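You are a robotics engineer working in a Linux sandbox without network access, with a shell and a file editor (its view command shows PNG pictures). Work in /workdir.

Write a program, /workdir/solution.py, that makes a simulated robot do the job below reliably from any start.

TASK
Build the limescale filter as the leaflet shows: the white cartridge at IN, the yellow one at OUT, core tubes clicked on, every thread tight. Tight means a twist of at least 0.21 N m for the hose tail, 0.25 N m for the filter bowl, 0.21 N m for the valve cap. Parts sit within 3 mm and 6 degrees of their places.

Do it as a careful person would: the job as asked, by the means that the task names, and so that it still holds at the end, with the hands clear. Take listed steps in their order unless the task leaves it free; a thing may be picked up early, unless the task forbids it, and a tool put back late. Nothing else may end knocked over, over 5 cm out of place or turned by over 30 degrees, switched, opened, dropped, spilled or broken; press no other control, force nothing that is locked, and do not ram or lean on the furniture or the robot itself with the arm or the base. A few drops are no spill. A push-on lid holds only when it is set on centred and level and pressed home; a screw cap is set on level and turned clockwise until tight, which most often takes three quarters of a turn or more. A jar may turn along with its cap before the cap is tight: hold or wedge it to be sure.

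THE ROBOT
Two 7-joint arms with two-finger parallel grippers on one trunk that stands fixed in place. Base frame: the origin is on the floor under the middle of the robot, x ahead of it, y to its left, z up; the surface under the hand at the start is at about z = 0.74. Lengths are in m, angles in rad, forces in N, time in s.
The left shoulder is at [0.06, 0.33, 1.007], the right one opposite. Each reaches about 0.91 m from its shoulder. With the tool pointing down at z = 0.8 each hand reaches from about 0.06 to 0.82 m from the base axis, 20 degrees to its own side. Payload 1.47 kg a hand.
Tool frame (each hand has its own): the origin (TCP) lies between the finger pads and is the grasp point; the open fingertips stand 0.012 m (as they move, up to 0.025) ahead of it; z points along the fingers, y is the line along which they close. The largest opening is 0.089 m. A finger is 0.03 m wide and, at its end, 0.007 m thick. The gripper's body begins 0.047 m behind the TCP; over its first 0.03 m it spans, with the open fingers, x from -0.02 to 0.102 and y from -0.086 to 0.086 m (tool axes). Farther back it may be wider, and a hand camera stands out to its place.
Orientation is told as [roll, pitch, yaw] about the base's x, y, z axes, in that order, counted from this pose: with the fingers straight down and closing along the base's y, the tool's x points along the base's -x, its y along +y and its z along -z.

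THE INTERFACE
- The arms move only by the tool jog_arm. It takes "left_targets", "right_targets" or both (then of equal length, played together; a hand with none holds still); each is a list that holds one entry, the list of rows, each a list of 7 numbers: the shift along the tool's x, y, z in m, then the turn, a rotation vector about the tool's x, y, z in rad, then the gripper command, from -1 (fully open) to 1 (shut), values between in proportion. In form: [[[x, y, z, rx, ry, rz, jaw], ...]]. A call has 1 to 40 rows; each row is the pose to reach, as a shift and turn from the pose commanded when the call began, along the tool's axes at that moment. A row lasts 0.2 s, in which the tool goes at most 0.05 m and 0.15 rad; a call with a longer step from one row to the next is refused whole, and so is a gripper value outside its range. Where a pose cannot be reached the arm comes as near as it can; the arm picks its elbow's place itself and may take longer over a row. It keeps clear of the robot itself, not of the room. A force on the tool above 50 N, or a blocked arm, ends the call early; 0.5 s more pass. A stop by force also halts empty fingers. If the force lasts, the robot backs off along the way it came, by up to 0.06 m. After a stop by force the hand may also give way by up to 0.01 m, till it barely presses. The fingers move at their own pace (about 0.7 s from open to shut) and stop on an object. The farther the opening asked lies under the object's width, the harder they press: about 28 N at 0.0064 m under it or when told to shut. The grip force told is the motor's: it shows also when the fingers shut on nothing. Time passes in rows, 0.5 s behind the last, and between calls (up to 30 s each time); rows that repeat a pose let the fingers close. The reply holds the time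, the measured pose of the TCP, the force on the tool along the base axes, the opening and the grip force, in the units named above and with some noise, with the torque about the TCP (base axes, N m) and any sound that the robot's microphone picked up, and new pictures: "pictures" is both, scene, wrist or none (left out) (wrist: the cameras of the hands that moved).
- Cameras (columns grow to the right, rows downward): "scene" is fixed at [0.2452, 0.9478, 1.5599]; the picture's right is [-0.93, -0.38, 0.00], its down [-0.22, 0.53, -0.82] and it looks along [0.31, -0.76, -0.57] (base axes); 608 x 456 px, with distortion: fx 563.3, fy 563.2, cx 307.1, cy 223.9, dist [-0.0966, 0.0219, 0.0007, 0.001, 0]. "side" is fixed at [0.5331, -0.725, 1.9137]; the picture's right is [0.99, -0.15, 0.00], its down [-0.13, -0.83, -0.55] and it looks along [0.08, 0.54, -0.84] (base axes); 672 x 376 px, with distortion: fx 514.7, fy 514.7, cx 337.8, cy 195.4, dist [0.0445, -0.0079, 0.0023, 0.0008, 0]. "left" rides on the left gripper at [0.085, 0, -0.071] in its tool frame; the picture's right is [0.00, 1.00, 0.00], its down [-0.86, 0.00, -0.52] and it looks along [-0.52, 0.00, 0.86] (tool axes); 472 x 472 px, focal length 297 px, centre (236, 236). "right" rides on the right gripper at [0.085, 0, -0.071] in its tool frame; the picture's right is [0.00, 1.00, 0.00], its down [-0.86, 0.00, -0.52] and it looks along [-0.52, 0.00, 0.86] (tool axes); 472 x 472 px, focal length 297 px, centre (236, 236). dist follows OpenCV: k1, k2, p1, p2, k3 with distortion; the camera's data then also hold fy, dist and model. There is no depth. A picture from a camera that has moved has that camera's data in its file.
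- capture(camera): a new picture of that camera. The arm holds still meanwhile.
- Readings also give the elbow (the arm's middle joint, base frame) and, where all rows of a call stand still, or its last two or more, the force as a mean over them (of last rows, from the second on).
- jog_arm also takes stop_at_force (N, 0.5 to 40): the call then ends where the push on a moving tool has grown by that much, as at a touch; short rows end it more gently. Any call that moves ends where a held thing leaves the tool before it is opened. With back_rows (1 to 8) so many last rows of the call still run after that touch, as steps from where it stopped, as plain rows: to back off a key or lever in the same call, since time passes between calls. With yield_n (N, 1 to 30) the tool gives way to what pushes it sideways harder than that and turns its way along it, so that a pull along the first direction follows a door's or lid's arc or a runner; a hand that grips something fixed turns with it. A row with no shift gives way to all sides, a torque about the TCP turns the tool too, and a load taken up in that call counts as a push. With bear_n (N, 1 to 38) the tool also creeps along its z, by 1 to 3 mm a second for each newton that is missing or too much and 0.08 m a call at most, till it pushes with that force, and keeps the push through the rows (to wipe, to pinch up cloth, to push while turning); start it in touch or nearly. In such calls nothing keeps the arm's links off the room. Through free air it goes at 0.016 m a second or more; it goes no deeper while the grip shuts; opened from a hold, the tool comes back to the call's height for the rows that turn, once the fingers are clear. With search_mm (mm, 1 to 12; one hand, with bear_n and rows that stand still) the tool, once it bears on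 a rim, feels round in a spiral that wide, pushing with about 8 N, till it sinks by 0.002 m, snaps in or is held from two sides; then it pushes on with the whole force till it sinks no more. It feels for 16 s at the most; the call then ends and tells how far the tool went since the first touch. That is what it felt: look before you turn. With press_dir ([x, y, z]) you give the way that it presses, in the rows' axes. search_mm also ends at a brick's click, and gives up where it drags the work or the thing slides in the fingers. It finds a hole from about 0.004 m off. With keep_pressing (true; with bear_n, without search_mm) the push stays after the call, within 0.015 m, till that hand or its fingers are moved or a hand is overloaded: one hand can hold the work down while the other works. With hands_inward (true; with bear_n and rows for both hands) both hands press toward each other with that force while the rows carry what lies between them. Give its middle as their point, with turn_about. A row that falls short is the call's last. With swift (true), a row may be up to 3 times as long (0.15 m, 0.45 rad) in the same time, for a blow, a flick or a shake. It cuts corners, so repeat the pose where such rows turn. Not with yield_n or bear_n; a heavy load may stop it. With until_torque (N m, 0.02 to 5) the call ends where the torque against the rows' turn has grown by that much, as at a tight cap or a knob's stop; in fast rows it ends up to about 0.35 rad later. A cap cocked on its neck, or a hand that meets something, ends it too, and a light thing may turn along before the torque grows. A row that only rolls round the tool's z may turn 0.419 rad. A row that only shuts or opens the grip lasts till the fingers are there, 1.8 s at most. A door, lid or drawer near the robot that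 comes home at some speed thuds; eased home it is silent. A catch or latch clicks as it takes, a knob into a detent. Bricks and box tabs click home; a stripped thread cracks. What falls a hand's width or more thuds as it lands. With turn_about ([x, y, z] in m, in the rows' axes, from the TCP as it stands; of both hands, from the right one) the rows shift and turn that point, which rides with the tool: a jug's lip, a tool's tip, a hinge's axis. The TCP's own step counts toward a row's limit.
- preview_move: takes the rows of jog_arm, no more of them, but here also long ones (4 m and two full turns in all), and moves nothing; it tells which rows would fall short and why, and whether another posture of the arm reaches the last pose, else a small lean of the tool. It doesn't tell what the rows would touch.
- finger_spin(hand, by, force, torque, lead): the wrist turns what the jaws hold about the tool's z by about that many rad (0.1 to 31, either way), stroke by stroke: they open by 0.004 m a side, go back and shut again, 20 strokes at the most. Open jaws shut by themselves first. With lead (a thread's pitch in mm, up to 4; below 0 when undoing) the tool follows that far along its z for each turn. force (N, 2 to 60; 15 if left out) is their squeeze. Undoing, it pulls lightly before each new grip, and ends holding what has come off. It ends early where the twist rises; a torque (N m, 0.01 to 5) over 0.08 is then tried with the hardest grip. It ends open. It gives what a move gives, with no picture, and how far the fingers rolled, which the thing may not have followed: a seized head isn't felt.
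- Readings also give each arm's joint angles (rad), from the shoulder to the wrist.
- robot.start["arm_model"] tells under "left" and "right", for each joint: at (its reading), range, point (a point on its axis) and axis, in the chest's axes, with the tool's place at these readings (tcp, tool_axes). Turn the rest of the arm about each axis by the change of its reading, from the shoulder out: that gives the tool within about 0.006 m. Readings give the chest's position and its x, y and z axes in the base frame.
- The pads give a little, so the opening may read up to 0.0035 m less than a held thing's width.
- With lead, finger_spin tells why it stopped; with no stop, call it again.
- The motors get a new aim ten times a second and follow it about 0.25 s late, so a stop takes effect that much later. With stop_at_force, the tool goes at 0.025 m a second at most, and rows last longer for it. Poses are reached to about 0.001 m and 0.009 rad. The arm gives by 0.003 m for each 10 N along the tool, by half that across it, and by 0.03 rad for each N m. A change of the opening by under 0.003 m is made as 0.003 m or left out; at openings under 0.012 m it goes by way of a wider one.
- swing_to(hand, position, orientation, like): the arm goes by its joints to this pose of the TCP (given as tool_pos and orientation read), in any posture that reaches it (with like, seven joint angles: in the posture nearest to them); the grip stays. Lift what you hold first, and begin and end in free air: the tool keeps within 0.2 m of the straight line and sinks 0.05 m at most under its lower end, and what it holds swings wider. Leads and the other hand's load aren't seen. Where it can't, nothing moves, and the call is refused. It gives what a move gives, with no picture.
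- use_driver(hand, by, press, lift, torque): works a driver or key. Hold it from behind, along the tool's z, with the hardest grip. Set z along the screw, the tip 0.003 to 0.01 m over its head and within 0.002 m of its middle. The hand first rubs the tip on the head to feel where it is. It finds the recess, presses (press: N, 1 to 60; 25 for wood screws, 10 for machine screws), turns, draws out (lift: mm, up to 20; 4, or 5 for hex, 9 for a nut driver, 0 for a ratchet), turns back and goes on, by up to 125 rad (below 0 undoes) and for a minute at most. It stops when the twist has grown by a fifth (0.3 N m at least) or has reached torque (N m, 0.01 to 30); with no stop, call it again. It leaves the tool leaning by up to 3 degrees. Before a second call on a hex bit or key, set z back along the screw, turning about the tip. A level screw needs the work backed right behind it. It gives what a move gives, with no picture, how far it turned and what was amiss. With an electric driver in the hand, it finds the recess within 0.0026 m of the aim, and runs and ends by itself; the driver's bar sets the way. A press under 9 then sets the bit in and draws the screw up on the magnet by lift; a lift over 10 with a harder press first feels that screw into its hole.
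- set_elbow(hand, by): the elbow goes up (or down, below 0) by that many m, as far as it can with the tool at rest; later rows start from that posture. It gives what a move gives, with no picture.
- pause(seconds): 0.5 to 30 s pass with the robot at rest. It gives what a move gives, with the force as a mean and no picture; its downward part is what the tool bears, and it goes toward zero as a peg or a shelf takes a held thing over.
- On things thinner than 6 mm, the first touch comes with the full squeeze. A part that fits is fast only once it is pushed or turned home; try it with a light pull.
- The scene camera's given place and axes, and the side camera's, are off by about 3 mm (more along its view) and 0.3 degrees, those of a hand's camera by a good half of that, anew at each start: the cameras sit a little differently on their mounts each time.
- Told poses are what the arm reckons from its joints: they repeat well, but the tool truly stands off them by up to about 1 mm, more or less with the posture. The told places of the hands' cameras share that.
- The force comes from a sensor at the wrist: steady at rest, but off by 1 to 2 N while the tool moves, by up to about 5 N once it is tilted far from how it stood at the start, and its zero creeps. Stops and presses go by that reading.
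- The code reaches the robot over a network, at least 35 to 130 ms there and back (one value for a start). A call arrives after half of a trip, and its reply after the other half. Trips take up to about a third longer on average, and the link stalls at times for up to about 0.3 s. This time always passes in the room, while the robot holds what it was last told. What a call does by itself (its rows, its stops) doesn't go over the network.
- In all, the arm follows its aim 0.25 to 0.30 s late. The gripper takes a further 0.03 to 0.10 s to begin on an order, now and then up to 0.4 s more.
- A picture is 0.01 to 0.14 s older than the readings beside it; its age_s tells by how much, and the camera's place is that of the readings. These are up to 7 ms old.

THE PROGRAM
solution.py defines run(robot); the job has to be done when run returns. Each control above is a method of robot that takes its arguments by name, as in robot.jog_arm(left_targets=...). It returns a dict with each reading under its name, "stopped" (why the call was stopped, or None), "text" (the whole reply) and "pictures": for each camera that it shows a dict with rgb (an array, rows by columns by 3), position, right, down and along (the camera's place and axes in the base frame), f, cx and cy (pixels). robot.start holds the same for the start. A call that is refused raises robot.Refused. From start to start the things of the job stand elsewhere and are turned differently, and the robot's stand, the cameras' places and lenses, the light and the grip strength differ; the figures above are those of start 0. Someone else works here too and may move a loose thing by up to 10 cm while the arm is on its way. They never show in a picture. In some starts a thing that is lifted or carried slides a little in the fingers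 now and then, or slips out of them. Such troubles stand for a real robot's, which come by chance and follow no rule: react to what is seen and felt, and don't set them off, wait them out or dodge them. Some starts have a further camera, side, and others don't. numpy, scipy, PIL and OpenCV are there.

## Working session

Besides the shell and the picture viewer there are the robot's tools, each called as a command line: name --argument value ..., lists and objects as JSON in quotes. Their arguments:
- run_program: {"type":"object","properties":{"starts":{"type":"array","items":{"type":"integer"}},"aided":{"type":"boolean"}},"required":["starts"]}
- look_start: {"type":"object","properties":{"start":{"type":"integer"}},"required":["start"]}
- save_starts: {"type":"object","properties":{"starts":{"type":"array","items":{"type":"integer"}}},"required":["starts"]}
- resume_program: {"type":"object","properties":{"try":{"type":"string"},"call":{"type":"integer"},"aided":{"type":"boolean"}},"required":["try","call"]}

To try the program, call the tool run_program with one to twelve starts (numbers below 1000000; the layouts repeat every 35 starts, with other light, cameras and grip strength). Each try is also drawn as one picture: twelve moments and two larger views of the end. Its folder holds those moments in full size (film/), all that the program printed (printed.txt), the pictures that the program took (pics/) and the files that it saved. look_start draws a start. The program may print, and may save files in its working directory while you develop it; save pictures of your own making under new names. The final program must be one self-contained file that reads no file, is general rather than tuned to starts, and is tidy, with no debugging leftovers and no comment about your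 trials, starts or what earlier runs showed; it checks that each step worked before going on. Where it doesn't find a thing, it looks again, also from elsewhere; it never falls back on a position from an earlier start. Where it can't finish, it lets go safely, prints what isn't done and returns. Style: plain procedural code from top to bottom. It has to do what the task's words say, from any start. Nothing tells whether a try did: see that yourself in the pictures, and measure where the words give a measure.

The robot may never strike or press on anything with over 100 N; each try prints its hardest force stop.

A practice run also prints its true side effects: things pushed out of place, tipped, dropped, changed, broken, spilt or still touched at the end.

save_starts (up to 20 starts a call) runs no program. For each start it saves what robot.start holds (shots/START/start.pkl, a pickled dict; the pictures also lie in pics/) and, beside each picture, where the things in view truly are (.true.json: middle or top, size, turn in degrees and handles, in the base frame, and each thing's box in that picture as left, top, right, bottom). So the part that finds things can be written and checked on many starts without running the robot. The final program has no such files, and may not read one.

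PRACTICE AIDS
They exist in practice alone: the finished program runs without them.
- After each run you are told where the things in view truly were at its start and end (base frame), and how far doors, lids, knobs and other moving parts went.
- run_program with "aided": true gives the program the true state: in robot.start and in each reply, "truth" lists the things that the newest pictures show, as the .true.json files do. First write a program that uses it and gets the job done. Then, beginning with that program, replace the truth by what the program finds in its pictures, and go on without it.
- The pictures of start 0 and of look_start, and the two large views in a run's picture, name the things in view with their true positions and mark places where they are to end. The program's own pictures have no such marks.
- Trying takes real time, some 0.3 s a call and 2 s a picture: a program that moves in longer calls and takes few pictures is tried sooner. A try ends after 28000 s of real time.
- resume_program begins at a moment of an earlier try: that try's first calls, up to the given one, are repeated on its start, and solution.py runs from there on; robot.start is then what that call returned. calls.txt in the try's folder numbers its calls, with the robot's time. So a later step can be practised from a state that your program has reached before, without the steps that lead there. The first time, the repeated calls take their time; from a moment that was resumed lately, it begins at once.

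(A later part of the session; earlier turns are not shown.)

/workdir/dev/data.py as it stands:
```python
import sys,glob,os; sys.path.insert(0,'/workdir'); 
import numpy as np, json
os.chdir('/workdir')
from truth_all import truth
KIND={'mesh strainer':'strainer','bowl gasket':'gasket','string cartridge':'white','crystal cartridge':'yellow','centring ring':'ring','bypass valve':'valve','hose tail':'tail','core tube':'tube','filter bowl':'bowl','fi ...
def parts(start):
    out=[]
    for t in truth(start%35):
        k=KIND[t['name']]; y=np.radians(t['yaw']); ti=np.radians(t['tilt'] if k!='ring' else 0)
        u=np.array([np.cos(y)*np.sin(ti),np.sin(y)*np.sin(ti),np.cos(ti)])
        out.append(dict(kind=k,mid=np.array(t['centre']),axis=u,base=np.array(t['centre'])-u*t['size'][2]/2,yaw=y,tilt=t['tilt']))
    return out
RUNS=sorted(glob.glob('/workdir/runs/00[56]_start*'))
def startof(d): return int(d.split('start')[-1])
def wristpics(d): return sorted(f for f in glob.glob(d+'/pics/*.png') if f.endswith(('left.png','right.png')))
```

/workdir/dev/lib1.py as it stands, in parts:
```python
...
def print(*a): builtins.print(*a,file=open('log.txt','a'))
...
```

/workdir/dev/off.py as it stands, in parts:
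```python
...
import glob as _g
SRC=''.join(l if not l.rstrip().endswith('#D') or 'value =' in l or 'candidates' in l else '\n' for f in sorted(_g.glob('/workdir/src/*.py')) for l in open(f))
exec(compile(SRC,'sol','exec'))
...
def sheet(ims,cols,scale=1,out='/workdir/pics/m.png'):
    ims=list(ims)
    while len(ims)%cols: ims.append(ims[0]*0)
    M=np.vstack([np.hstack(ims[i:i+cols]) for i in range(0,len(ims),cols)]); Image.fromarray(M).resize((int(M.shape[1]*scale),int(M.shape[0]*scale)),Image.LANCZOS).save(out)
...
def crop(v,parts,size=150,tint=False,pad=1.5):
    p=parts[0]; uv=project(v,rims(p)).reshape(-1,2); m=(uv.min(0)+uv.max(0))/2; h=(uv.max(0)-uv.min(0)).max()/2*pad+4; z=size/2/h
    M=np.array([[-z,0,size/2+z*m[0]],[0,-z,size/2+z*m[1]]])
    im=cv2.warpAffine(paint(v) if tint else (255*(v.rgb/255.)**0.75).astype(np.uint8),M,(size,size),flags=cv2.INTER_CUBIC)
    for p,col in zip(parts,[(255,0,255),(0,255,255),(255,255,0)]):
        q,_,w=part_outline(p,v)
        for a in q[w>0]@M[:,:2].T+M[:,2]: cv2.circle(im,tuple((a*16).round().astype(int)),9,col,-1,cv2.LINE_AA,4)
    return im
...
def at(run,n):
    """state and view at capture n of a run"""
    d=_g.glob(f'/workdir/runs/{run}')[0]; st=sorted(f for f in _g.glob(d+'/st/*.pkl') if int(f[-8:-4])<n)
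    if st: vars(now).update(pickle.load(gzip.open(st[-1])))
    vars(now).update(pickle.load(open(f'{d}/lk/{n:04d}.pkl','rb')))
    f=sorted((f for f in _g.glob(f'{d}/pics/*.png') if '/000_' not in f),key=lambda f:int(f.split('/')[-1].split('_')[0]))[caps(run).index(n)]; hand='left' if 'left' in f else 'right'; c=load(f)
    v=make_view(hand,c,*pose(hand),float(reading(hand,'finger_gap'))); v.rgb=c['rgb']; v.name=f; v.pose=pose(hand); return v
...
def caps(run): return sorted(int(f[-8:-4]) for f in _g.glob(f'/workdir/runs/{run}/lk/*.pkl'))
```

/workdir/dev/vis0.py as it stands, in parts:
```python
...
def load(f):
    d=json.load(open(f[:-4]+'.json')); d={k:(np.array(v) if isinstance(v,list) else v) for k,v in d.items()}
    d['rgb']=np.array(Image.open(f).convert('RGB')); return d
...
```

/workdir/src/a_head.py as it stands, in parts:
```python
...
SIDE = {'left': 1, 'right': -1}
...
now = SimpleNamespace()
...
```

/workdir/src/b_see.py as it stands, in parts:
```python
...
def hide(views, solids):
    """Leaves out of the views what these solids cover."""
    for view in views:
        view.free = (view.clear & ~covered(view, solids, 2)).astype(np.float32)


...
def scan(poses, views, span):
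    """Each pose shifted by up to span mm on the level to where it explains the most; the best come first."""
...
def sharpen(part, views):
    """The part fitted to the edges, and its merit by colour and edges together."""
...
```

```bash
cd /workdir/dev; cat > t16.py <<'EOF'
from off import *
np.set_printoptions(suppress=True,linewidth=200,precision=2)
s=pickle.load(open('/workdir/shots/21/start.pkl','rb'))
for h in SIDE:
    m=s['arm_model'][h]; print(h,{k:v for k,v in m.items() if k!='joints'} if isinstance(m,dict) else m)
    for j in m.get('joints',[]): print('  ',j)
for run in '019_start56','019_start73':
  print(run)
  for n in caps(run)[::2]:
    st=pickle.load(open(f'/workdir/runs/{run}/lk/{n:04d}.pkl','rb')); r=st['reply']
    print(n,*[f"{np.array(r[h+'_tool_pos'])} {np.array(r[h+'_joint angles'])} e{np.array(r[h+'_elbow'])}|" for h in SIDE])
EOF
python3 t16.py | head -100
```

```text
left {'at': [0.68452, -0.27471, -0.244, 2.02022, -0.06632, 1.38876, -2.67995], 'range': [[-3.05433, 3.05433], [-2.02458, 2.05949], [-3.05433, 3.05433], [-0.05236, 3.15905], [-3.05433, 3.05433], [-1.65806, 3.10669], [-3.05433, 3.05433]], 'point': [[0.06, 0.33, 0.0], [0.06, 0.33, 0.0], [-0.0016, 0.3803, 0.282], [0.0444, 0.3591, 0.2958], [0.3609, 0.2075, 0.3099], [0.3609, 0.2075, 0.3099], [0.4289, 0.1737, 0.2129]], 'axis': [[0.0, 0.0, -1.0], [0.6323, 0.7747, 0.0], [0.2101, -0.1715, -0.9625], [0.4334, 0.8988, -0.0655], [-0.8806, 0.4378, 0.1811], [0.4451, 0.8955, -0.0003], [0.0002, 0.0003, 1.0]], 'slides': [False, False, False, False, False, False, False], 'tcp': [0.4289, 0.1736, 0.0631], 'tool_axes': [[-1.0, -0.0002, 0.0002], [-0.0002, 1.0, -0.0003], [-0.0002, -0.0003, -1.0]]}
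right {'at': [1.05505, -0.37123, -0.37333, 2.03104, -0.13317, 1.45857, -2.42095], 'range': [[-3.05433, 3.05433], [-2.02458, 2.05949], [-3.05433, 3.05433], [-0.05236, 3.15905], [-3.05433, 3.05433], [-1.65806, 3.10669], [-3.05433, 3.05433]], 'point': [[0.06, -0.33, 0.0], [0.06, -0.33, 0.0], [0.0076, -0.4225, 0.273], [0.0467, -0.3923, 0.2908], [0.3158, -0.17, 0.329], [0.3158, -0.17, 0.329], [0.373, -0.1198, 0.2321]], 'axis': [[0.0, 0.0, 1.0], [-0.8699, 0.4932, 0.0], [-0.1789, -0.3156, 0.9319], [-0.6424, 0.7549, 0.1323], [0.7471, 0.6553, -0.1112], [-0.6594, 0.7518, 0.0003], [0.0004, 0.0008, -1.0]], 'slides': [False, False, False, False, False, False, False], 'tcp': [0.3731, -0.1197, 0.0823], 'tool_axes': [[-1.0, 0.0007, -0.0004], [0.0007, 1.0, 0.0008], [0.0004, 0.0008, -1.0]]}
019_start56
2 [0.45 0.17 1.  ] [ 0.67 -0.19 -0.27  2.14 -0.06  1.19 -2.79] e[0.07 0.34 1.3 ]| [ 0.45 -0.07  1.  ] [ 1.02 -0.04 -0.43  1.98 -0.02  1.19 -2.83] e[ 0.1  -0.31  1.3 ]|
5 [0.45 0.42 1.  ] [ 0.37 -0.3  -0.53  2.21 -0.15  1.19 -2.72] e[0.03 0.37 1.3 ]| [ 0.45 -0.32  1.  ] [ 0.75 -0.36 -0.63  2.24 -0.22  1.21 -2.65] e[ 0.03 -0.4   1.3 ]|
8 [0.68 0.41 1.  ] [ 0.18  0.6  -0.5   1.18  0.28  1.43 -2.98] e[0.26 0.32 1.22]| [ 0.68 -0.31  1.  ] [ 0.47  0.62 -0.7   1.21  0.38  1.44 -3.04] e[ 0.26 -0.27  1.22]|
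11 [0.66 0.18 1.  ] [ 0.53  0.56 -0.41  1.23  0.21  1.4  -2.96] e[0.24 0.25 1.23]| [ 0.66 -0.08  1.  ] [ 0.67  0.74 -0.52  0.95  0.34  1.52 -3.  ] e[ 0.26 -0.21  1.19]|
15 [0.64 0.11 0.93] [ 0.63  0.56 -0.36  1.42  0.2   1.2  -2.85] e[0.23 0.23 1.23]| [ 0.32 -0.47  1.  ] [ 0.38 -0.84 -0.65  2.48 -0.47  1.41 -1.65] e[-0.11 -0.43  1.23]|
19 [0.64 0.11 0.93] [ 0.97  0.71 -0.89  1.4   0.56  1.29 -0.05] e[0.22 0.17 1.21]| [ 0.32 -0.47  1.  ] [ 0.38 -0.84 -0.65  2.48 -0.47  1.41 -1.65] e[-0.11 -0.43  1.23]|
24 [0.32 0.47 1.  ] [ 0.77 -1.13 -0.82  2.44 -0.73  1.64 -1.37] e[-0.09  0.53  1.16]| [0.6  0.08 0.93] [ 0.97  0.89 -0.64  0.96  0.48  1.42 -1.44] e[ 0.23 -0.14  1.16]|
30 [ 0.72 -0.1   0.85] [ 3.01 -1.35 -2.02  1.15 -0.58  0.57 -1.07] e[0.36 0.32 1.05]| [ 0.32 -0.47  1.  ] [ 0.9  -1.26 -0.85  2.42 -0.81  1.76 -1.27] e[-0.08 -0.56  1.13]|
50 [0.51 0.15 0.83] [ 2.28 -0.94 -1.71  2.1  -1.06  1.16 -1.03] e[0.26 0.48 1.17]| [ 0.32 -0.47  1.  ] [ 0.9  -1.26 -0.85  2.42 -0.81  1.76 -1.28] e[-0.08 -0.56  1.13]|
66 [0.67 0.11 0.84] [ 2.83 -1.07 -2.    1.3  -0.96  1.35 -0.56] e[0.33 0.37 1.13]| [ 0.32 -0.47  1.  ] [ 0.9  -1.25 -0.85  2.42 -0.81  1.76 -1.28] e[-0.08 -0.56  1.13]|
76 [ 0.62 -0.01  0.84] [ 3.06 -1.1  -2.01  1.23 -0.97  1.36  1.95] e[0.34 0.31 1.12]| [ 0.32 -0.47  1.  ] [ 0.9  -1.25 -0.85  2.42 -0.81  1.76 -1.28] e[-0.08 -0.56  1.13]|
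90 [ 0.62 -0.01  0.84] [ 3.06 -1.11 -2.02  1.24 -0.97  1.35  1.96] e[0.34 0.31 1.12]| [ 0.32 -0.47  1.  ] [ 0.9  -1.25 -0.85  2.42 -0.81  1.76 -1.28] e[-0.07 -0.56  1.13]|
103 [0.43 0.1  0.82] [ 2.33 -0.84 -1.67  2.27 -1.02  1.06  2.  ] e[0.25 0.46 1.2 ]| [ 0.32 -0.47  1.  ] [ 0.9  -1.25 -0.85  2.42 -0.81  1.76 -1.28] e[-0.08 -0.56  1.13]|
118 [0.65 0.23 0.84] [ 2.51 -0.94 -2.02  1.6  -0.9   1.19  2.44] e[0.29 0.44 1.16]| [ 0.32 -0.47  1.  ] [ 0.9  -1.25 -0.85  2.42 -0.81  1.76 -1.28] e[-0.08 -0.56  1.13]|
136 [0.65 0.23 0.84] [ 2.48 -0.91 -2.01  1.62 -0.89  1.18  2.45] e[0.28 0.44 1.17]| [ 0.32 -0.47  1.  ] [ 0.9  -1.25 -0.85  2.42 -0.81  1.76 -1.28] e[-0.08 -0.56  1.13]|
148 [0.66 0.11 0.85] [ 2.79 -1.17 -1.85  1.3  -1.1   1.43  0.65] e[0.34 0.38 1.11]| [ 0.32 -0.47  1.  ] [ 0.9  -1.25 -0.84  2.42 -0.81  1.76 -1.28] e[-0.08 -0.56  1.13]|
162 [0.66 0.11 0.83] [ 2.77 -1.19 -1.87  1.33 -1.12  1.39  0.67] e[0.34 0.38 1.1 ]| [ 0.32 -0.47  1.  ] [ 0.9  -1.25 -0.85  2.42 -0.81  1.76 -1.28] e[-0.07 -0.56  1.13]|
178 [ 0.52 -0.06  0.82] [ 1.    0.71 -0.32  1.48  0.08  1.08 -1.  ] e[0.2  0.15 1.2 ]| [ 0.32 -0.47  1.  ] [ 0.9  -1.25 -0.85  2.42 -0.81  1.75 -1.28] e[-0.07 -0.56  1.13]|
193 [0.32 0.47 1.  ] [-0.36 -0.64 -0.11  2.5  -0.07  1.27 -2.08] e[-0.07  0.29  1.27]| [ 0.4  -0.25  0.97] [ 1.69 -1.1  -1.04  2.34 -0.87  1.58 -1.96] e[ 0.13 -0.57  1.17]|
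197 [0.32 0.47 1.  ] [-0.36 -0.64 -0.11  2.5  -0.07  1.27 -2.08] e[-0.07  0.29  1.27]| [ 0.4  -0.25  0.97] [ 1.11 -0.56 -0.75  2.41 -0.41  1.2   0.61] e[ 0.04 -0.46  1.27]|
208 [ 0.62 -0.01  0.85] [-2.04 -1.01  2.17  1.24  0.81  1.29  0.74] e[0.22 0.11 1.14]| [ 0.32 -0.47  1.  ] [ 1.   -1.36 -0.85  2.4  -0.87  1.85 -1.2 ] e[-0.06 -0.59  1.1 ]|
222 [ 0.62 -0.01  0.83] [-2.02 -1.04  2.17  1.26  0.84  1.26  0.73] e[0.22 0.11 1.13]| [ 0.32 -0.47  1.  ] [ 1.   -1.36 -0.85  2.4  -0.87  1.85 -1.2 ] e[-0.06 -0.59  1.1 ]|
234 [0.47 0.01 0.82] [-1.7  -0.64  2.32  1.82  0.3   1.06 -1.03] e[0.12 0.13 1.22]| [ 0.32 -0.47  1.  ] [ 1.   -1.36 -0.85  2.4  -0.87  1.85 -1.2 ] e[-0.06 -0.59  1.1 ]|
248 [0.42 0.19 0.83] [-2.04  0.06  2.41  2.54 -0.06  0.65 -0.68] e[0.1  0.33 1.3 ]| [ 0.32 -0.47  1.  ] [ 1.   -1.36 -0.85  2.4  -0.87  1.85 -1.2 ] e[-0.06 -0.59  1.1 ]|
262 [0.65 0.23 0.87] [-2.45 -0.61  2.48  1.61  0.42  1.06 -0.88] e[0.24 0.23 1.22]| [ 0.32 -0.47  1.  ] [ 1.   -1.36 -0.85  2.4  -0.87  1.85 -1.2 ] e[-0.06 -0.59  1.1 ]|
270 [0.32 0.47 1.  ] [-2.66  0.9   2.44  2.47 -0.54  1.46 -1.59] e[-0.1   0.45  1.22]| [ 0.64 -0.24  0.78] [ 2.49 -0.99 -2.09  1.66 -0.96  1.09  0.67] e[ 0.29 -0.45  1.15]|
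291 [0.32 0.47 1.  ] [-2.66  0.9   2.43  2.47 -0.54  1.46 -1.58] e[-0.1   0.45  1.22]| [ 0.52 -0.42  0.79] [ 1.74 -0.84 -1.83  2.18 -1.03  1.   -0.09] e[ 0.15 -0.55  1.19]|
317 [0.32 0.47 1.  ] [-2.66  0.9   2.43  2.47 -0.54  1.46 -1.58] e[-0.1   0.45  1.22]| [ 0.48 -0.39  0.79] [ 1.95 -0.34 -2.11  2.38 -0.5   0.64  2.19] e[ 0.15 -0.43  1.27]|
327 [0.32 0.47 1.  ] [-2.66  0.9   2.43  2.47 -0.54  1.46 -1.58] e[-0.1   0.45  1.22]| [ 0.52 -0.41  0.76] [ 1.85 -0.75 -2.01  2.19 -0.97  0.85 -0.11] e[ 0.17 -0.53  1.21]|
019_start73
2 [0.45 0.17 1.  ] [ 0.67 -0.19 -0.27  2.15 -0.06  1.18 -2.8 ] e[0.06 0.34 1.3 ]| [ 0.45 -0.08  1.  ] [ 1.69 -0.07 -1.09  1.98 -0.07  1.2  -2.79] e[ 0.11 -0.32  1.3 ]|
5 [0.45 0.42 1.  ] [ 0.37 -0.3  -0.52  2.21 -0.16  1.2  -2.71] e[0.03 0.37 1.3 ]| [ 0.45 -0.32  1.  ] [ 1.21 -0.58 -0.97  2.22 -0.49  1.3  -2.42] e[ 0.05 -0.47  1.27]|
8 [0.68 0.41 1.  ] [ 0.19  0.59 -0.5   1.19  0.28  1.42 -2.98] e[0.26 0.32 1.22]| [ 0.68 -0.31  1.  ] [ 2.57 -0.75 -2.12  1.18 -0.62  1.52 -2.52] e[ 0.27 -0.41  1.2 ]|
11 [0.66 0.18 1.  ] [ 0.49  0.56 -0.37  1.22  0.19  1.41 -2.95] e[0.24 0.25 1.23]| [ 0.66 -0.07  1.  ] [ 3.06 -0.93 -2.03  0.91 -0.8   1.66 -2.53] e[ 0.31 -0.3   1.16]|
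15 [ 0.64 -0.01  0.93] [ 0.67  0.81 -0.26  0.99  0.19  1.36 -2.83] e[0.26 0.19 1.17]| [ 0.32 -0.47  1.  ] [ 0.65 -1.02 -0.79  2.45 -0.65  1.55 -1.47] e[-0.1  -0.5   1.19]|
19 [ 0.64 -0.01  0.93] [ 0.89  0.93 -0.76  0.95  0.59  1.46  0.03] e[0.25 0.15 1.15]| [ 0.32 -0.47  1.  ] [ 0.65 -1.02 -0.79  2.45 -0.65  1.55 -1.47] e[-0.1  -0.5   1.19]|
24 [0.32 0.47 1.  ] [ 0.77 -1.12 -0.83  2.44 -0.72  1.64 -1.38] e[-0.09  0.53  1.17]| [ 0.66 -0.02  0.93] [ 0.38  0.8   0.2   0.99 -0.15  1.36 -1.18] e[ 0.28 -0.23  1.17]|
29 [0.32 0.47 1.  ] [ 0.77 -1.12 -0.83  2.44 -0.72  1.64 -1.38] e[-0.09  0.53  1.17]| [ 0.77 -0.25  0.84] [-0.24  0.79  0.35  1.47  0.4   0.59 -1.23] e[ 0.3  -0.37  1.18]|
34 [0.32 0.47 1.  ] [ 0.77 -1.12 -0.83  2.44 -0.72  1.64 -1.38] e[-0.09  0.53  1.17]| [ 0.73 -0.25  0.97] [ 0.04  0.83  0.19  0.82 -0.14  1.49 -1.19] e[ 0.31 -0.31  1.17]|
39 [0.32 0.47 1.  ] [ 0.77 -1.12 -0.83  2.44 -0.72  1.64 -1.38] e[-0.09  0.53  1.17]| [ 0.81 -0.22  0.84] [-0.26  0.99  0.47  1.23  0.29  0.61 -1.2 ] e[ 0.33 -0.38  1.13]|
55 [0.5  0.04 0.83] [ 1.37  0.53 -0.87  1.98  0.53  0.87 -0.96] e[0.13 0.16 1.24]| [ 0.32 -0.47  1.  ] [-0.18 -0.65 -0.25  2.5  -0.16  1.28 -1.98] e[-0.08 -0.32  1.27]|
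68 [ 0.63 -0.02  0.84] [ 0.95  0.91 -0.65  1.23  0.55  1.17 -1.29] e[0.23 0.14 1.15]| [ 0.32 -0.47  1.  ] [-0.18 -0.65 -0.25  2.5  -0.16  1.28 -1.98] e[-0.08 -0.32  1.27]|
78 [0.54 0.09 0.83] [ 1.4   0.76 -1.11  1.89  0.8   1.02  0.4 ] e[0.14 0.12 1.2 ]| [ 0.32 -0.47  1.  ] [-0.18 -0.65 -0.25  2.5  -0.16  1.28 -1.98] e[-0.08 -0.32  1.27]|
96 [0.66 0.1  0.84] [ 0.95  0.92 -0.9   1.36  0.73  1.21 -0.01] e[0.24 0.15 1.16]| [ 0.32 -0.47  1.  ] [-0.18 -0.65 -0.25  2.5  -0.16  1.28 -1.98] e[-0.08 -0.32  1.27]|
107 [0.32 0.47 1.  ] [ 0.81 -1.16 -0.83  2.43 -0.75  1.67 -1.35] e[-0.09  0.54  1.16]| [ 0.66 -0.13  0.84] [ 0.22  0.66  0.13  1.48 -0.1   1.01  0.18] e[ 0.28 -0.28  1.21]|
120 [0.32 0.47 1.  ] [ 0.81 -1.16 -0.83  2.43 -0.75  1.67 -1.35] e[-0.09  0.54  1.16]| [ 0.42 -0.06  0.81] [ 0.06  0.22  0.58  2.3  -0.2   0.67 -1.78] e[ 0.17 -0.29  1.28]|
136 [0.32 0.47 1.  ] [ 0.81 -1.16 -0.83  2.43 -0.75  1.67 -1.35] e[-0.09  0.54  1.16]| [ 0.62 -0.02  0.85] [ 0.19  0.77  0.46  1.36 -0.35  1.1  -1.66] e[ 0.29 -0.26  1.19]|
151 [0.4  0.17 0.82] [ 2.14  0.59 -1.52  2.52  0.45  0.71  1.42] e[0.02 0.16 1.25]| [ 0.32 -0.47  1.  ] [-0.47 -0.65 -0.02  2.51 -0.01  1.28 -2.12] e[-0.06 -0.27  1.27]|
169 [0.41 0.23 0.83] [ 0.65  0.23 -0.9   2.51  1.21  1.33 -2.69] e[0.16 0.3  1.29]| [ 0.32 -0.47  1.  ] [-0.47 -0.65 -0.02  2.51 -0.01  1.28 -2.12] e[-0.06 -0.27  1.27]|
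181 [0.61 0.12 0.97] [ 0.56  0.4  -0.25  1.51  0.11  1.24  0.19] e[0.2  0.26 1.26]| [ 0.32 -0.47  1.  ] [-0.47 -0.65 -0.02  2.51 -0.01  1.28 -2.12] e[-0.06 -0.27  1.27]|
185 [0.61 0.12 0.97] [ 0.24  0.39  0.16  1.52 -0.07  1.23 -2.7 ] e[0.21 0.28 1.26]| [ 0.32 -0.47  1.  ] [-0.47 -0.65 -0.02  2.51 -0.01  1.28 -2.12] e[-0.06 -0.27  1.27]|
199 [0.4  0.2  0.83] [ 0.67  0.11  0.07  2.43 -0.84  1.09 -0.63] e[0.12 0.27 1.29]| [ 0.32 -0.47  1.  ] [-0.47 -0.65 -0.02  2.51 -0.01  1.28 -2.12] e[-0.06 -0.27  1.27]|
209 [0.65 0.1  0.85] [ 0.47  0.68 -0.13  1.42  0.09  1.04 -2.03] e[0.26 0.23 1.2 ]| [ 0.32 -0.47  1.  ] [-0.47 -0.65 -0.02  2.51 -0.01  1.28 -2.12] e[-0.06 -0.27  1.27]|
219 [ 0.52 -0.13  0.82] [ 0.94  0.93 -0.41  1.12  0.59  1.32  0.9 ] e[0.23 0.13 1.14]| [ 0.32 -0.47  1.  ] [-0.46 -0.65 -0.02  2.51 -0.01  1.28 -2.12] e[-0.06 -0.27  1.27]|
235 [0.32 0.47 1.  ] [-0.22 -0.65 -0.22  2.5  -0.13  1.28 -2.01] e[-0.07  0.31  1.27]| [ 0.42 -0.23  0.83] [-0.81 -0.13  1.1   2.56  0.2   0.66  0.39] e[ 0.08 -0.29  1.3 ]|
251 [0.32 0.47 1.  ] [-0.22 -0.65 -0.22  2.5  -0.13  1.28 -2.01] e[-0.07  0.31  1.27]| [ 0.66 -0.14  0.87] [-0.26  0.79  0.82  1.43 -0.59  1.18  0.64] e[ 0.3  -0.35  1.19]|
259 [0.62 0.27 0.78] [ 0.04  0.56  0.07  1.85 -0.05  0.73 -0.97] e[0.26 0.32 1.23]| [ 0.32 -0.47  1.  ] [-2.32  1.18  2.31  2.43 -0.76  1.69 -1.33] e[-0.09 -0.55  1.15]|
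283 [0.39 0.18 1.  ] [ 0.24 -0.38  0.17  2.31  0.07  1.2  -2.19] e[-0.    0.34  1.3 ]| [ 0.39 -0.07  1.  ] [-1.2   0.5   2.05  2.13 -0.46  1.29 -1.74] e[ 0.15 -0.42  1.28]|
286 [0.39 0.41 1.  ] [-0.1  -0.47 -0.13  2.39 -0.06  1.22 -2.06] e[-0.03  0.33  1.29]| [ 0.39 -0.32  1.  ] [-1.88  0.92  2.26  2.36 -0.66  1.5  -1.48] e[ 0.03 -0.55  1.21]|
289 [0.62 0.41 1.  ] [-0.05  0.32 -0.11  1.54  0.03  1.29 -2.14] e[0.2  0.34 1.27]| [ 0.62 -0.32  1.  ] [-0.93  0.7   1.37  1.54 -0.7   1.47 -1.68] e[ 0.22 -0.46  1.22]|
292 [0.6  0.17 1.  ] [ 0.19  0.29  0.1   1.58 -0.03  1.28 -2.11] e[0.19 0.3  1.27]| [ 0.6  -0.08  1.  ] [-0.35  0.81  1.3   1.33 -0.77  1.55 -1.7 ] e[ 0.29 -0.36  1.2 ]|
298 [0.32 0.47 1.  ] [-0.19 -0.65 -0.24  2.51 -0.15  1.27 -1.99] e[-0.08  0.32  1.27]| [ 0.64 -0.34  0.81] [-0.65  0.73  0.77  1.71 -0.6   0.95  0.19] e[ 0.26 -0.44  1.2 ]|
308 [0.32 0.47 1.  ] [-0.19 -0.65 -0.24  2.51 -0.15  1.27 -1.99] e[-0.08  0.32  1.27]| [ 0.64 -0.32  0.97] [-0.8   0.63  1.11  1.53 -0.57  1.34 -0.89] e[ 0.23 -0.43  1.23]|
312 [0.45 0.17 1.  ] [ 0.4  -0.19 -0.02  2.14  0.    1.19 -2.84] e[0.06 0.33 1.31]| [ 0.45 -0.08  1.  ] [-0.86  0.68  1.78  1.94 -0.68  1.42 -2.32] e[ 0.21 -0.43  1.24]|
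315 [0.45 0.41 1.  ] [ 0.12 -0.27 -0.3   2.21 -0.09  1.19 -2.77] e[0.03 0.35 1.3 ]| [ 0.45 -0.31  1.  ] [-1.61  0.93  2.06  2.17 -0.78  1.54 -2.16] e[ 0.1  -0.55  1.2 ]|
318 [0.68 0.41 1.  ] [ 0.03  0.57 -0.26  1.17  0.14  1.41 -2.92] e[0.26 0.34 1.23]| [ 0.68 -0.32  1.  ] [-0.67  0.92  1.33  1.17 -0.88  1.63 -2.42] e[ 0.28 -0.44  1.18]|
321 [0.66 0.18 1.  ] [ 0.33  0.53 -0.11  1.24  0.06  1.38 -2.87] e[0.24 0.27 1.23]| [ 0.66 -0.07  1.  ] [-0.11  1.    1.28  0.91 -0.95  1.71 -2.49] e[ 0.32 -0.31  1.15]|
```

```bash
cd /workdir/runs/019_start73; ls ov | tail -22 | tr '\n' ' '; ls film; python3 - <<'EOF'
from PIL import Image; import glob
fs=[sorted(glob.glob(f'ov/{n:04d}_*.jpg'))[-1] for n in (255,259,263,298)]
ims=[Image.open(f).resize((700,700)) for f in fs]
M=Image.new('RGB',(1400,1400))
for i,im in enumerate(ims): M.paste(im,((i%2)*700,(i//2)*700))
M.save('/workdir/pics/m.png')
EOF
```

```text
0136_9.jpg 0140_1.jpg 0151_2.jpg 0154_3.jpg 0169_4.jpg 0172_5.jpg 0188_6.jpg 0199_7.jpg 0202_8.jpg 0209_9.jpg 0215_0.jpg 0215_1.jpg 0219_2.jpg 0231_3.jpg 0235_4.jpg 0242_5.jpg 0251_6.jpg 0251_7.jpg 0255_8.jpg 0259_9.jpg 0263_0.jpg 0298_1.jpg 00_0s.png
01_29s.png
02_63s.png
03_90s.png
04_118s.png
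05_148s.png
06_179s.png
07_222s.png
08_278s.png
09_346s.png
10_407s.png
11_489s.png
```

View /workdir/pics/m.png

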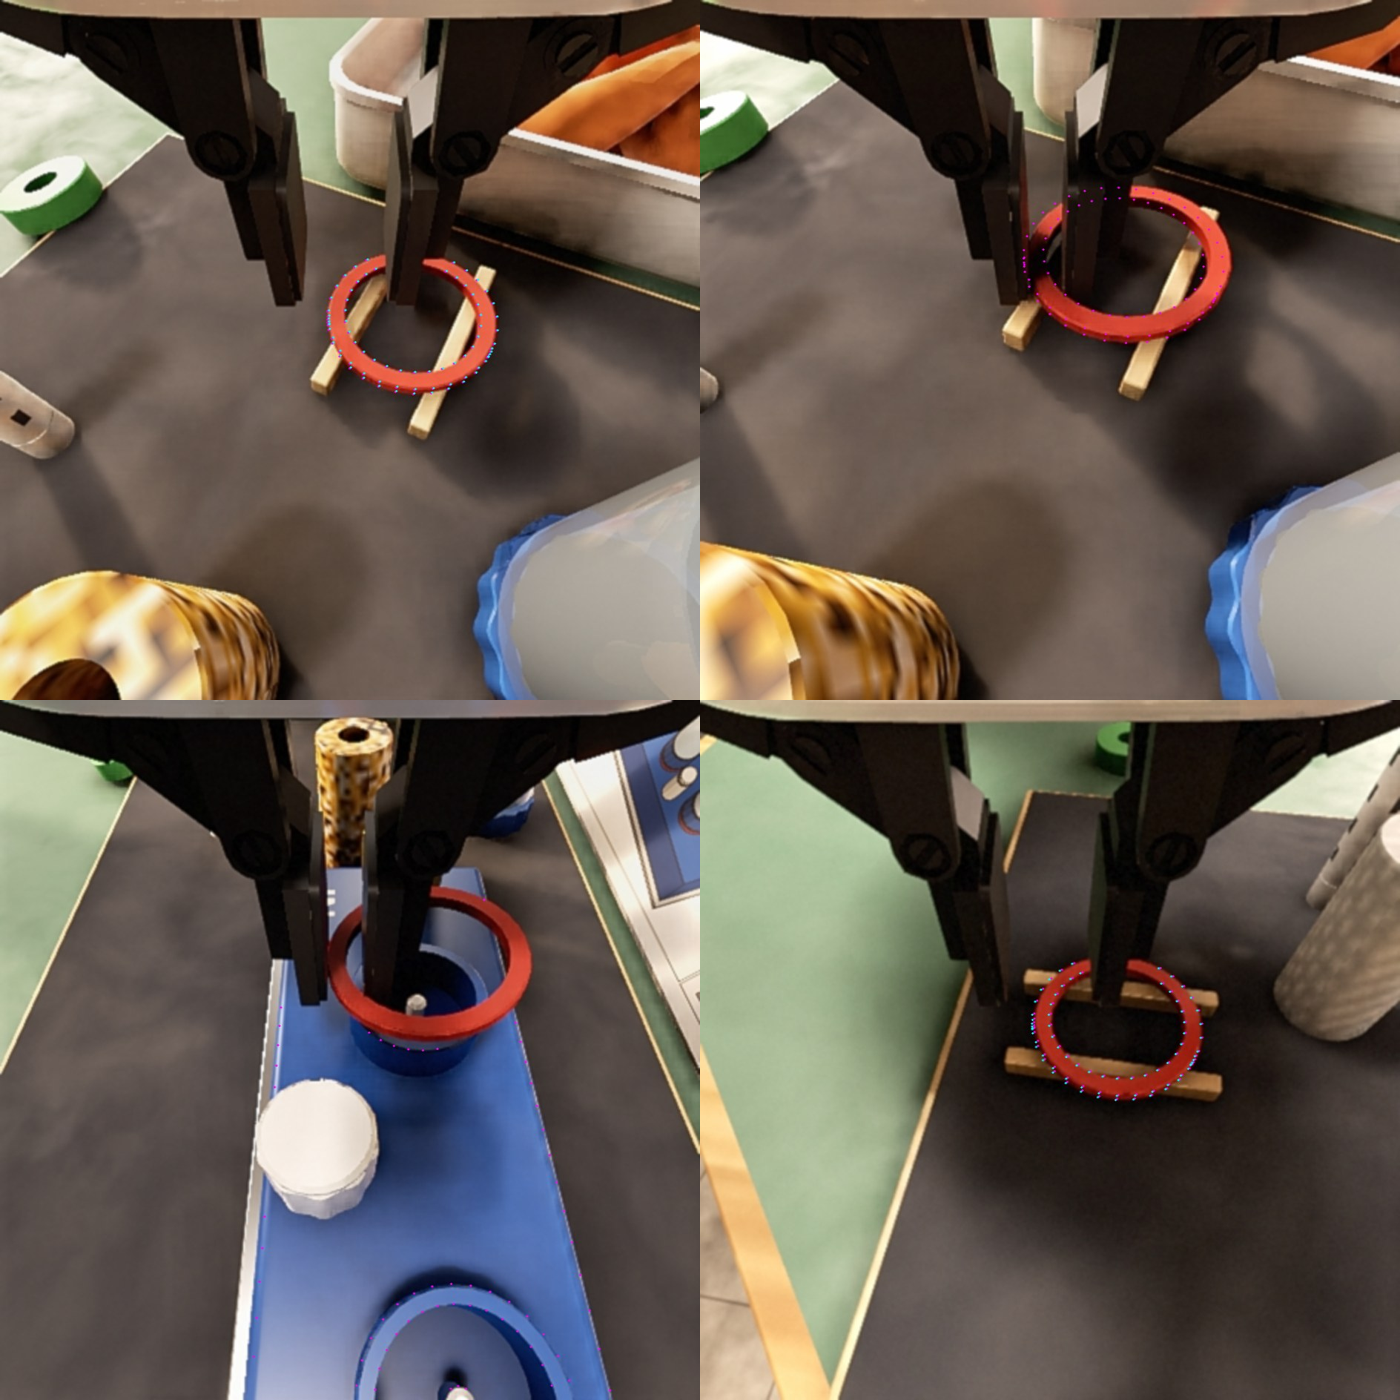

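View /workdir/runs/019_start73/film.png

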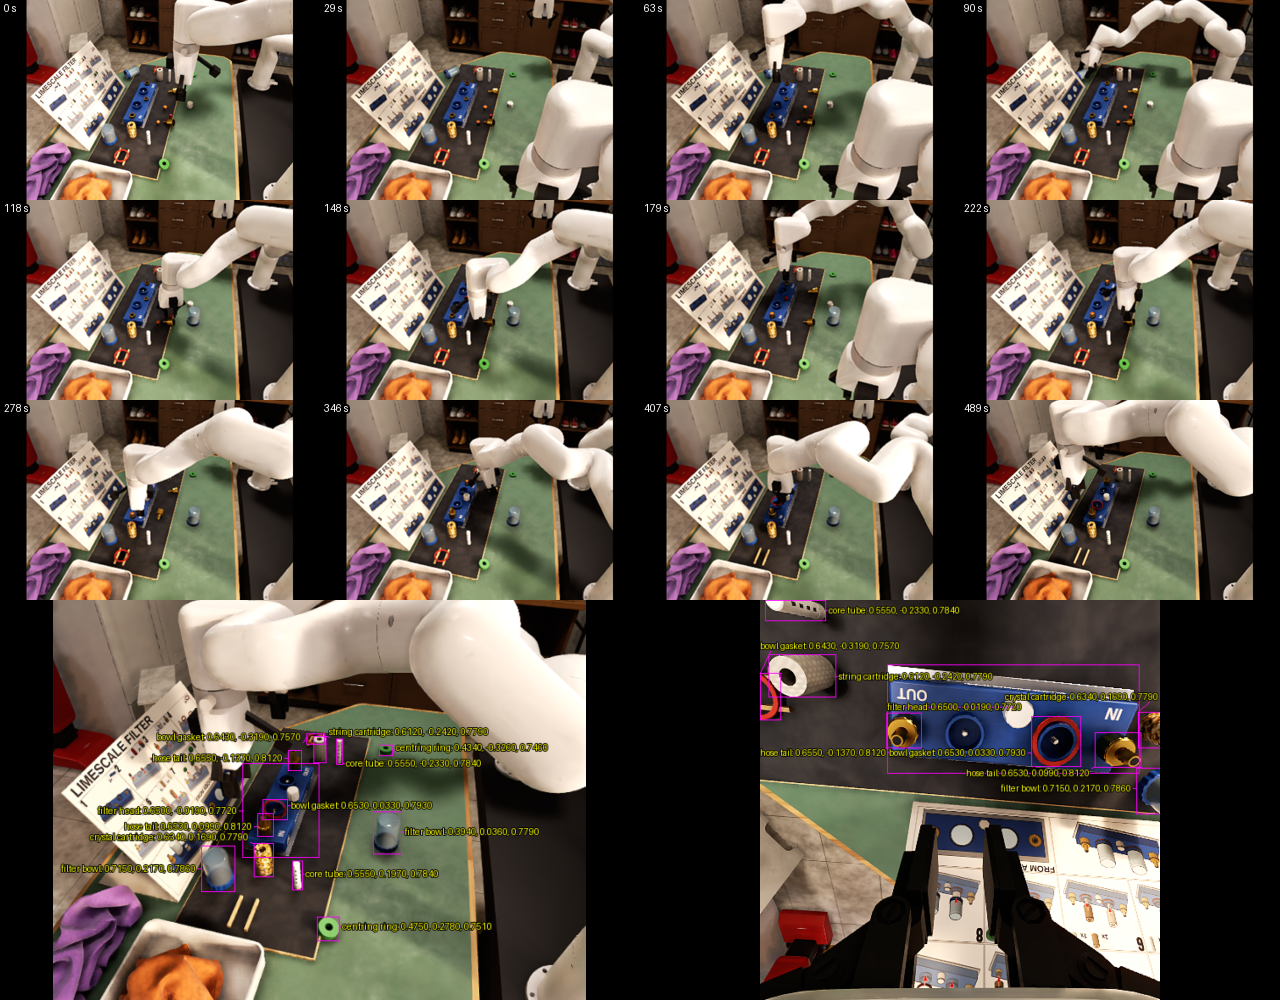

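```bash
cd /workdir/dev; sed -i "s/or 'candidates' in l else/or 'candidates' in l or 'now.ends' in l else/" off.py; cat > t17.py <<'EOF'
from off import *
ims=[]
for n in 146,150,153,164,168,172,176,204,212:
    v=at('019_start93',n); p=[p for p in now.loose if p.kind=='cap'][0]; now.ends=[]
    hide([v],[]); q,m=sharpen(scan([p],[v],8)[0],[v]); print(n,now.ends,p.axis.round(2),q.axis.round(2),m); ims.append(crop(v,[q],280,pad=2))
v=at('019_start56',189); p=[p for p in now.loose if p.kind=='tail'][-1]; ims.append(crop(v,[p],280,pad=2))
v=at('019_start73',231); p=[p for p in now.loose if p.kind=='tail'][-1]; ims.append(crop(v,[p],280,pad=2))
v=at('019_start93',57); p=[p for p in now.loose if p.kind=='bowl'][-1]; ims.append(crop(v,[p],280,pad=1.5))
sheet(ims,4)
EOF
python3 t17.py
```

```text
146 [(1, np.float64(0.63), np.float32(0.29))] [-0.98  0.18  0.11] [ 0.98 -0.2  -0.1 ] 0.9921255315327497
150 [(1, np.float64(0.72), np.float32(0.69))] [ 0.98 -0.2  -0.1 ] [-0.97  0.21  0.1 ] 0.7024620680839148
153 [(-1, np.float64(0.52), np.float32(0.86))] [-0.97  0.21  0.1 ] [-0.97  0.22 -0.02] 0.995481669178375
164 [(-1, np.float64(0.53), np.float32(0.46))] [-0.71 -0.7   0.  ] [-0.69 -0.72 -0.01] 1.2303739792683153
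168 [(1, np.float64(0.89), np.float32(0.17))] [-0.69 -0.72 -0.01] [-0.71 -0.71  0.03] 0.6043648744260774
172 [(1, np.float64(0.66), np.float32(0.52))] [ 0.7   0.71 -0.05] [-0.7  -0.72  0.05] 1.131016119723294
176 [(1, np.float64(0.83), np.float32(0.21))] [-0.7  -0.72  0.05] [ 0.7   0.71 -0.06] 0.9011136898141081
204 [(1, np.float64(0.89), np.float32(0.24))] [-0.7  -0.71 -0.01] [ 0.71  0.71 -0.03] 0.7925303213862003
212 [(1, np.float64(0.83), np.float32(0.16))] [-0.68 -0.73  0.05] [-0.7  -0.71  0.06] 0.7574970492358415
```

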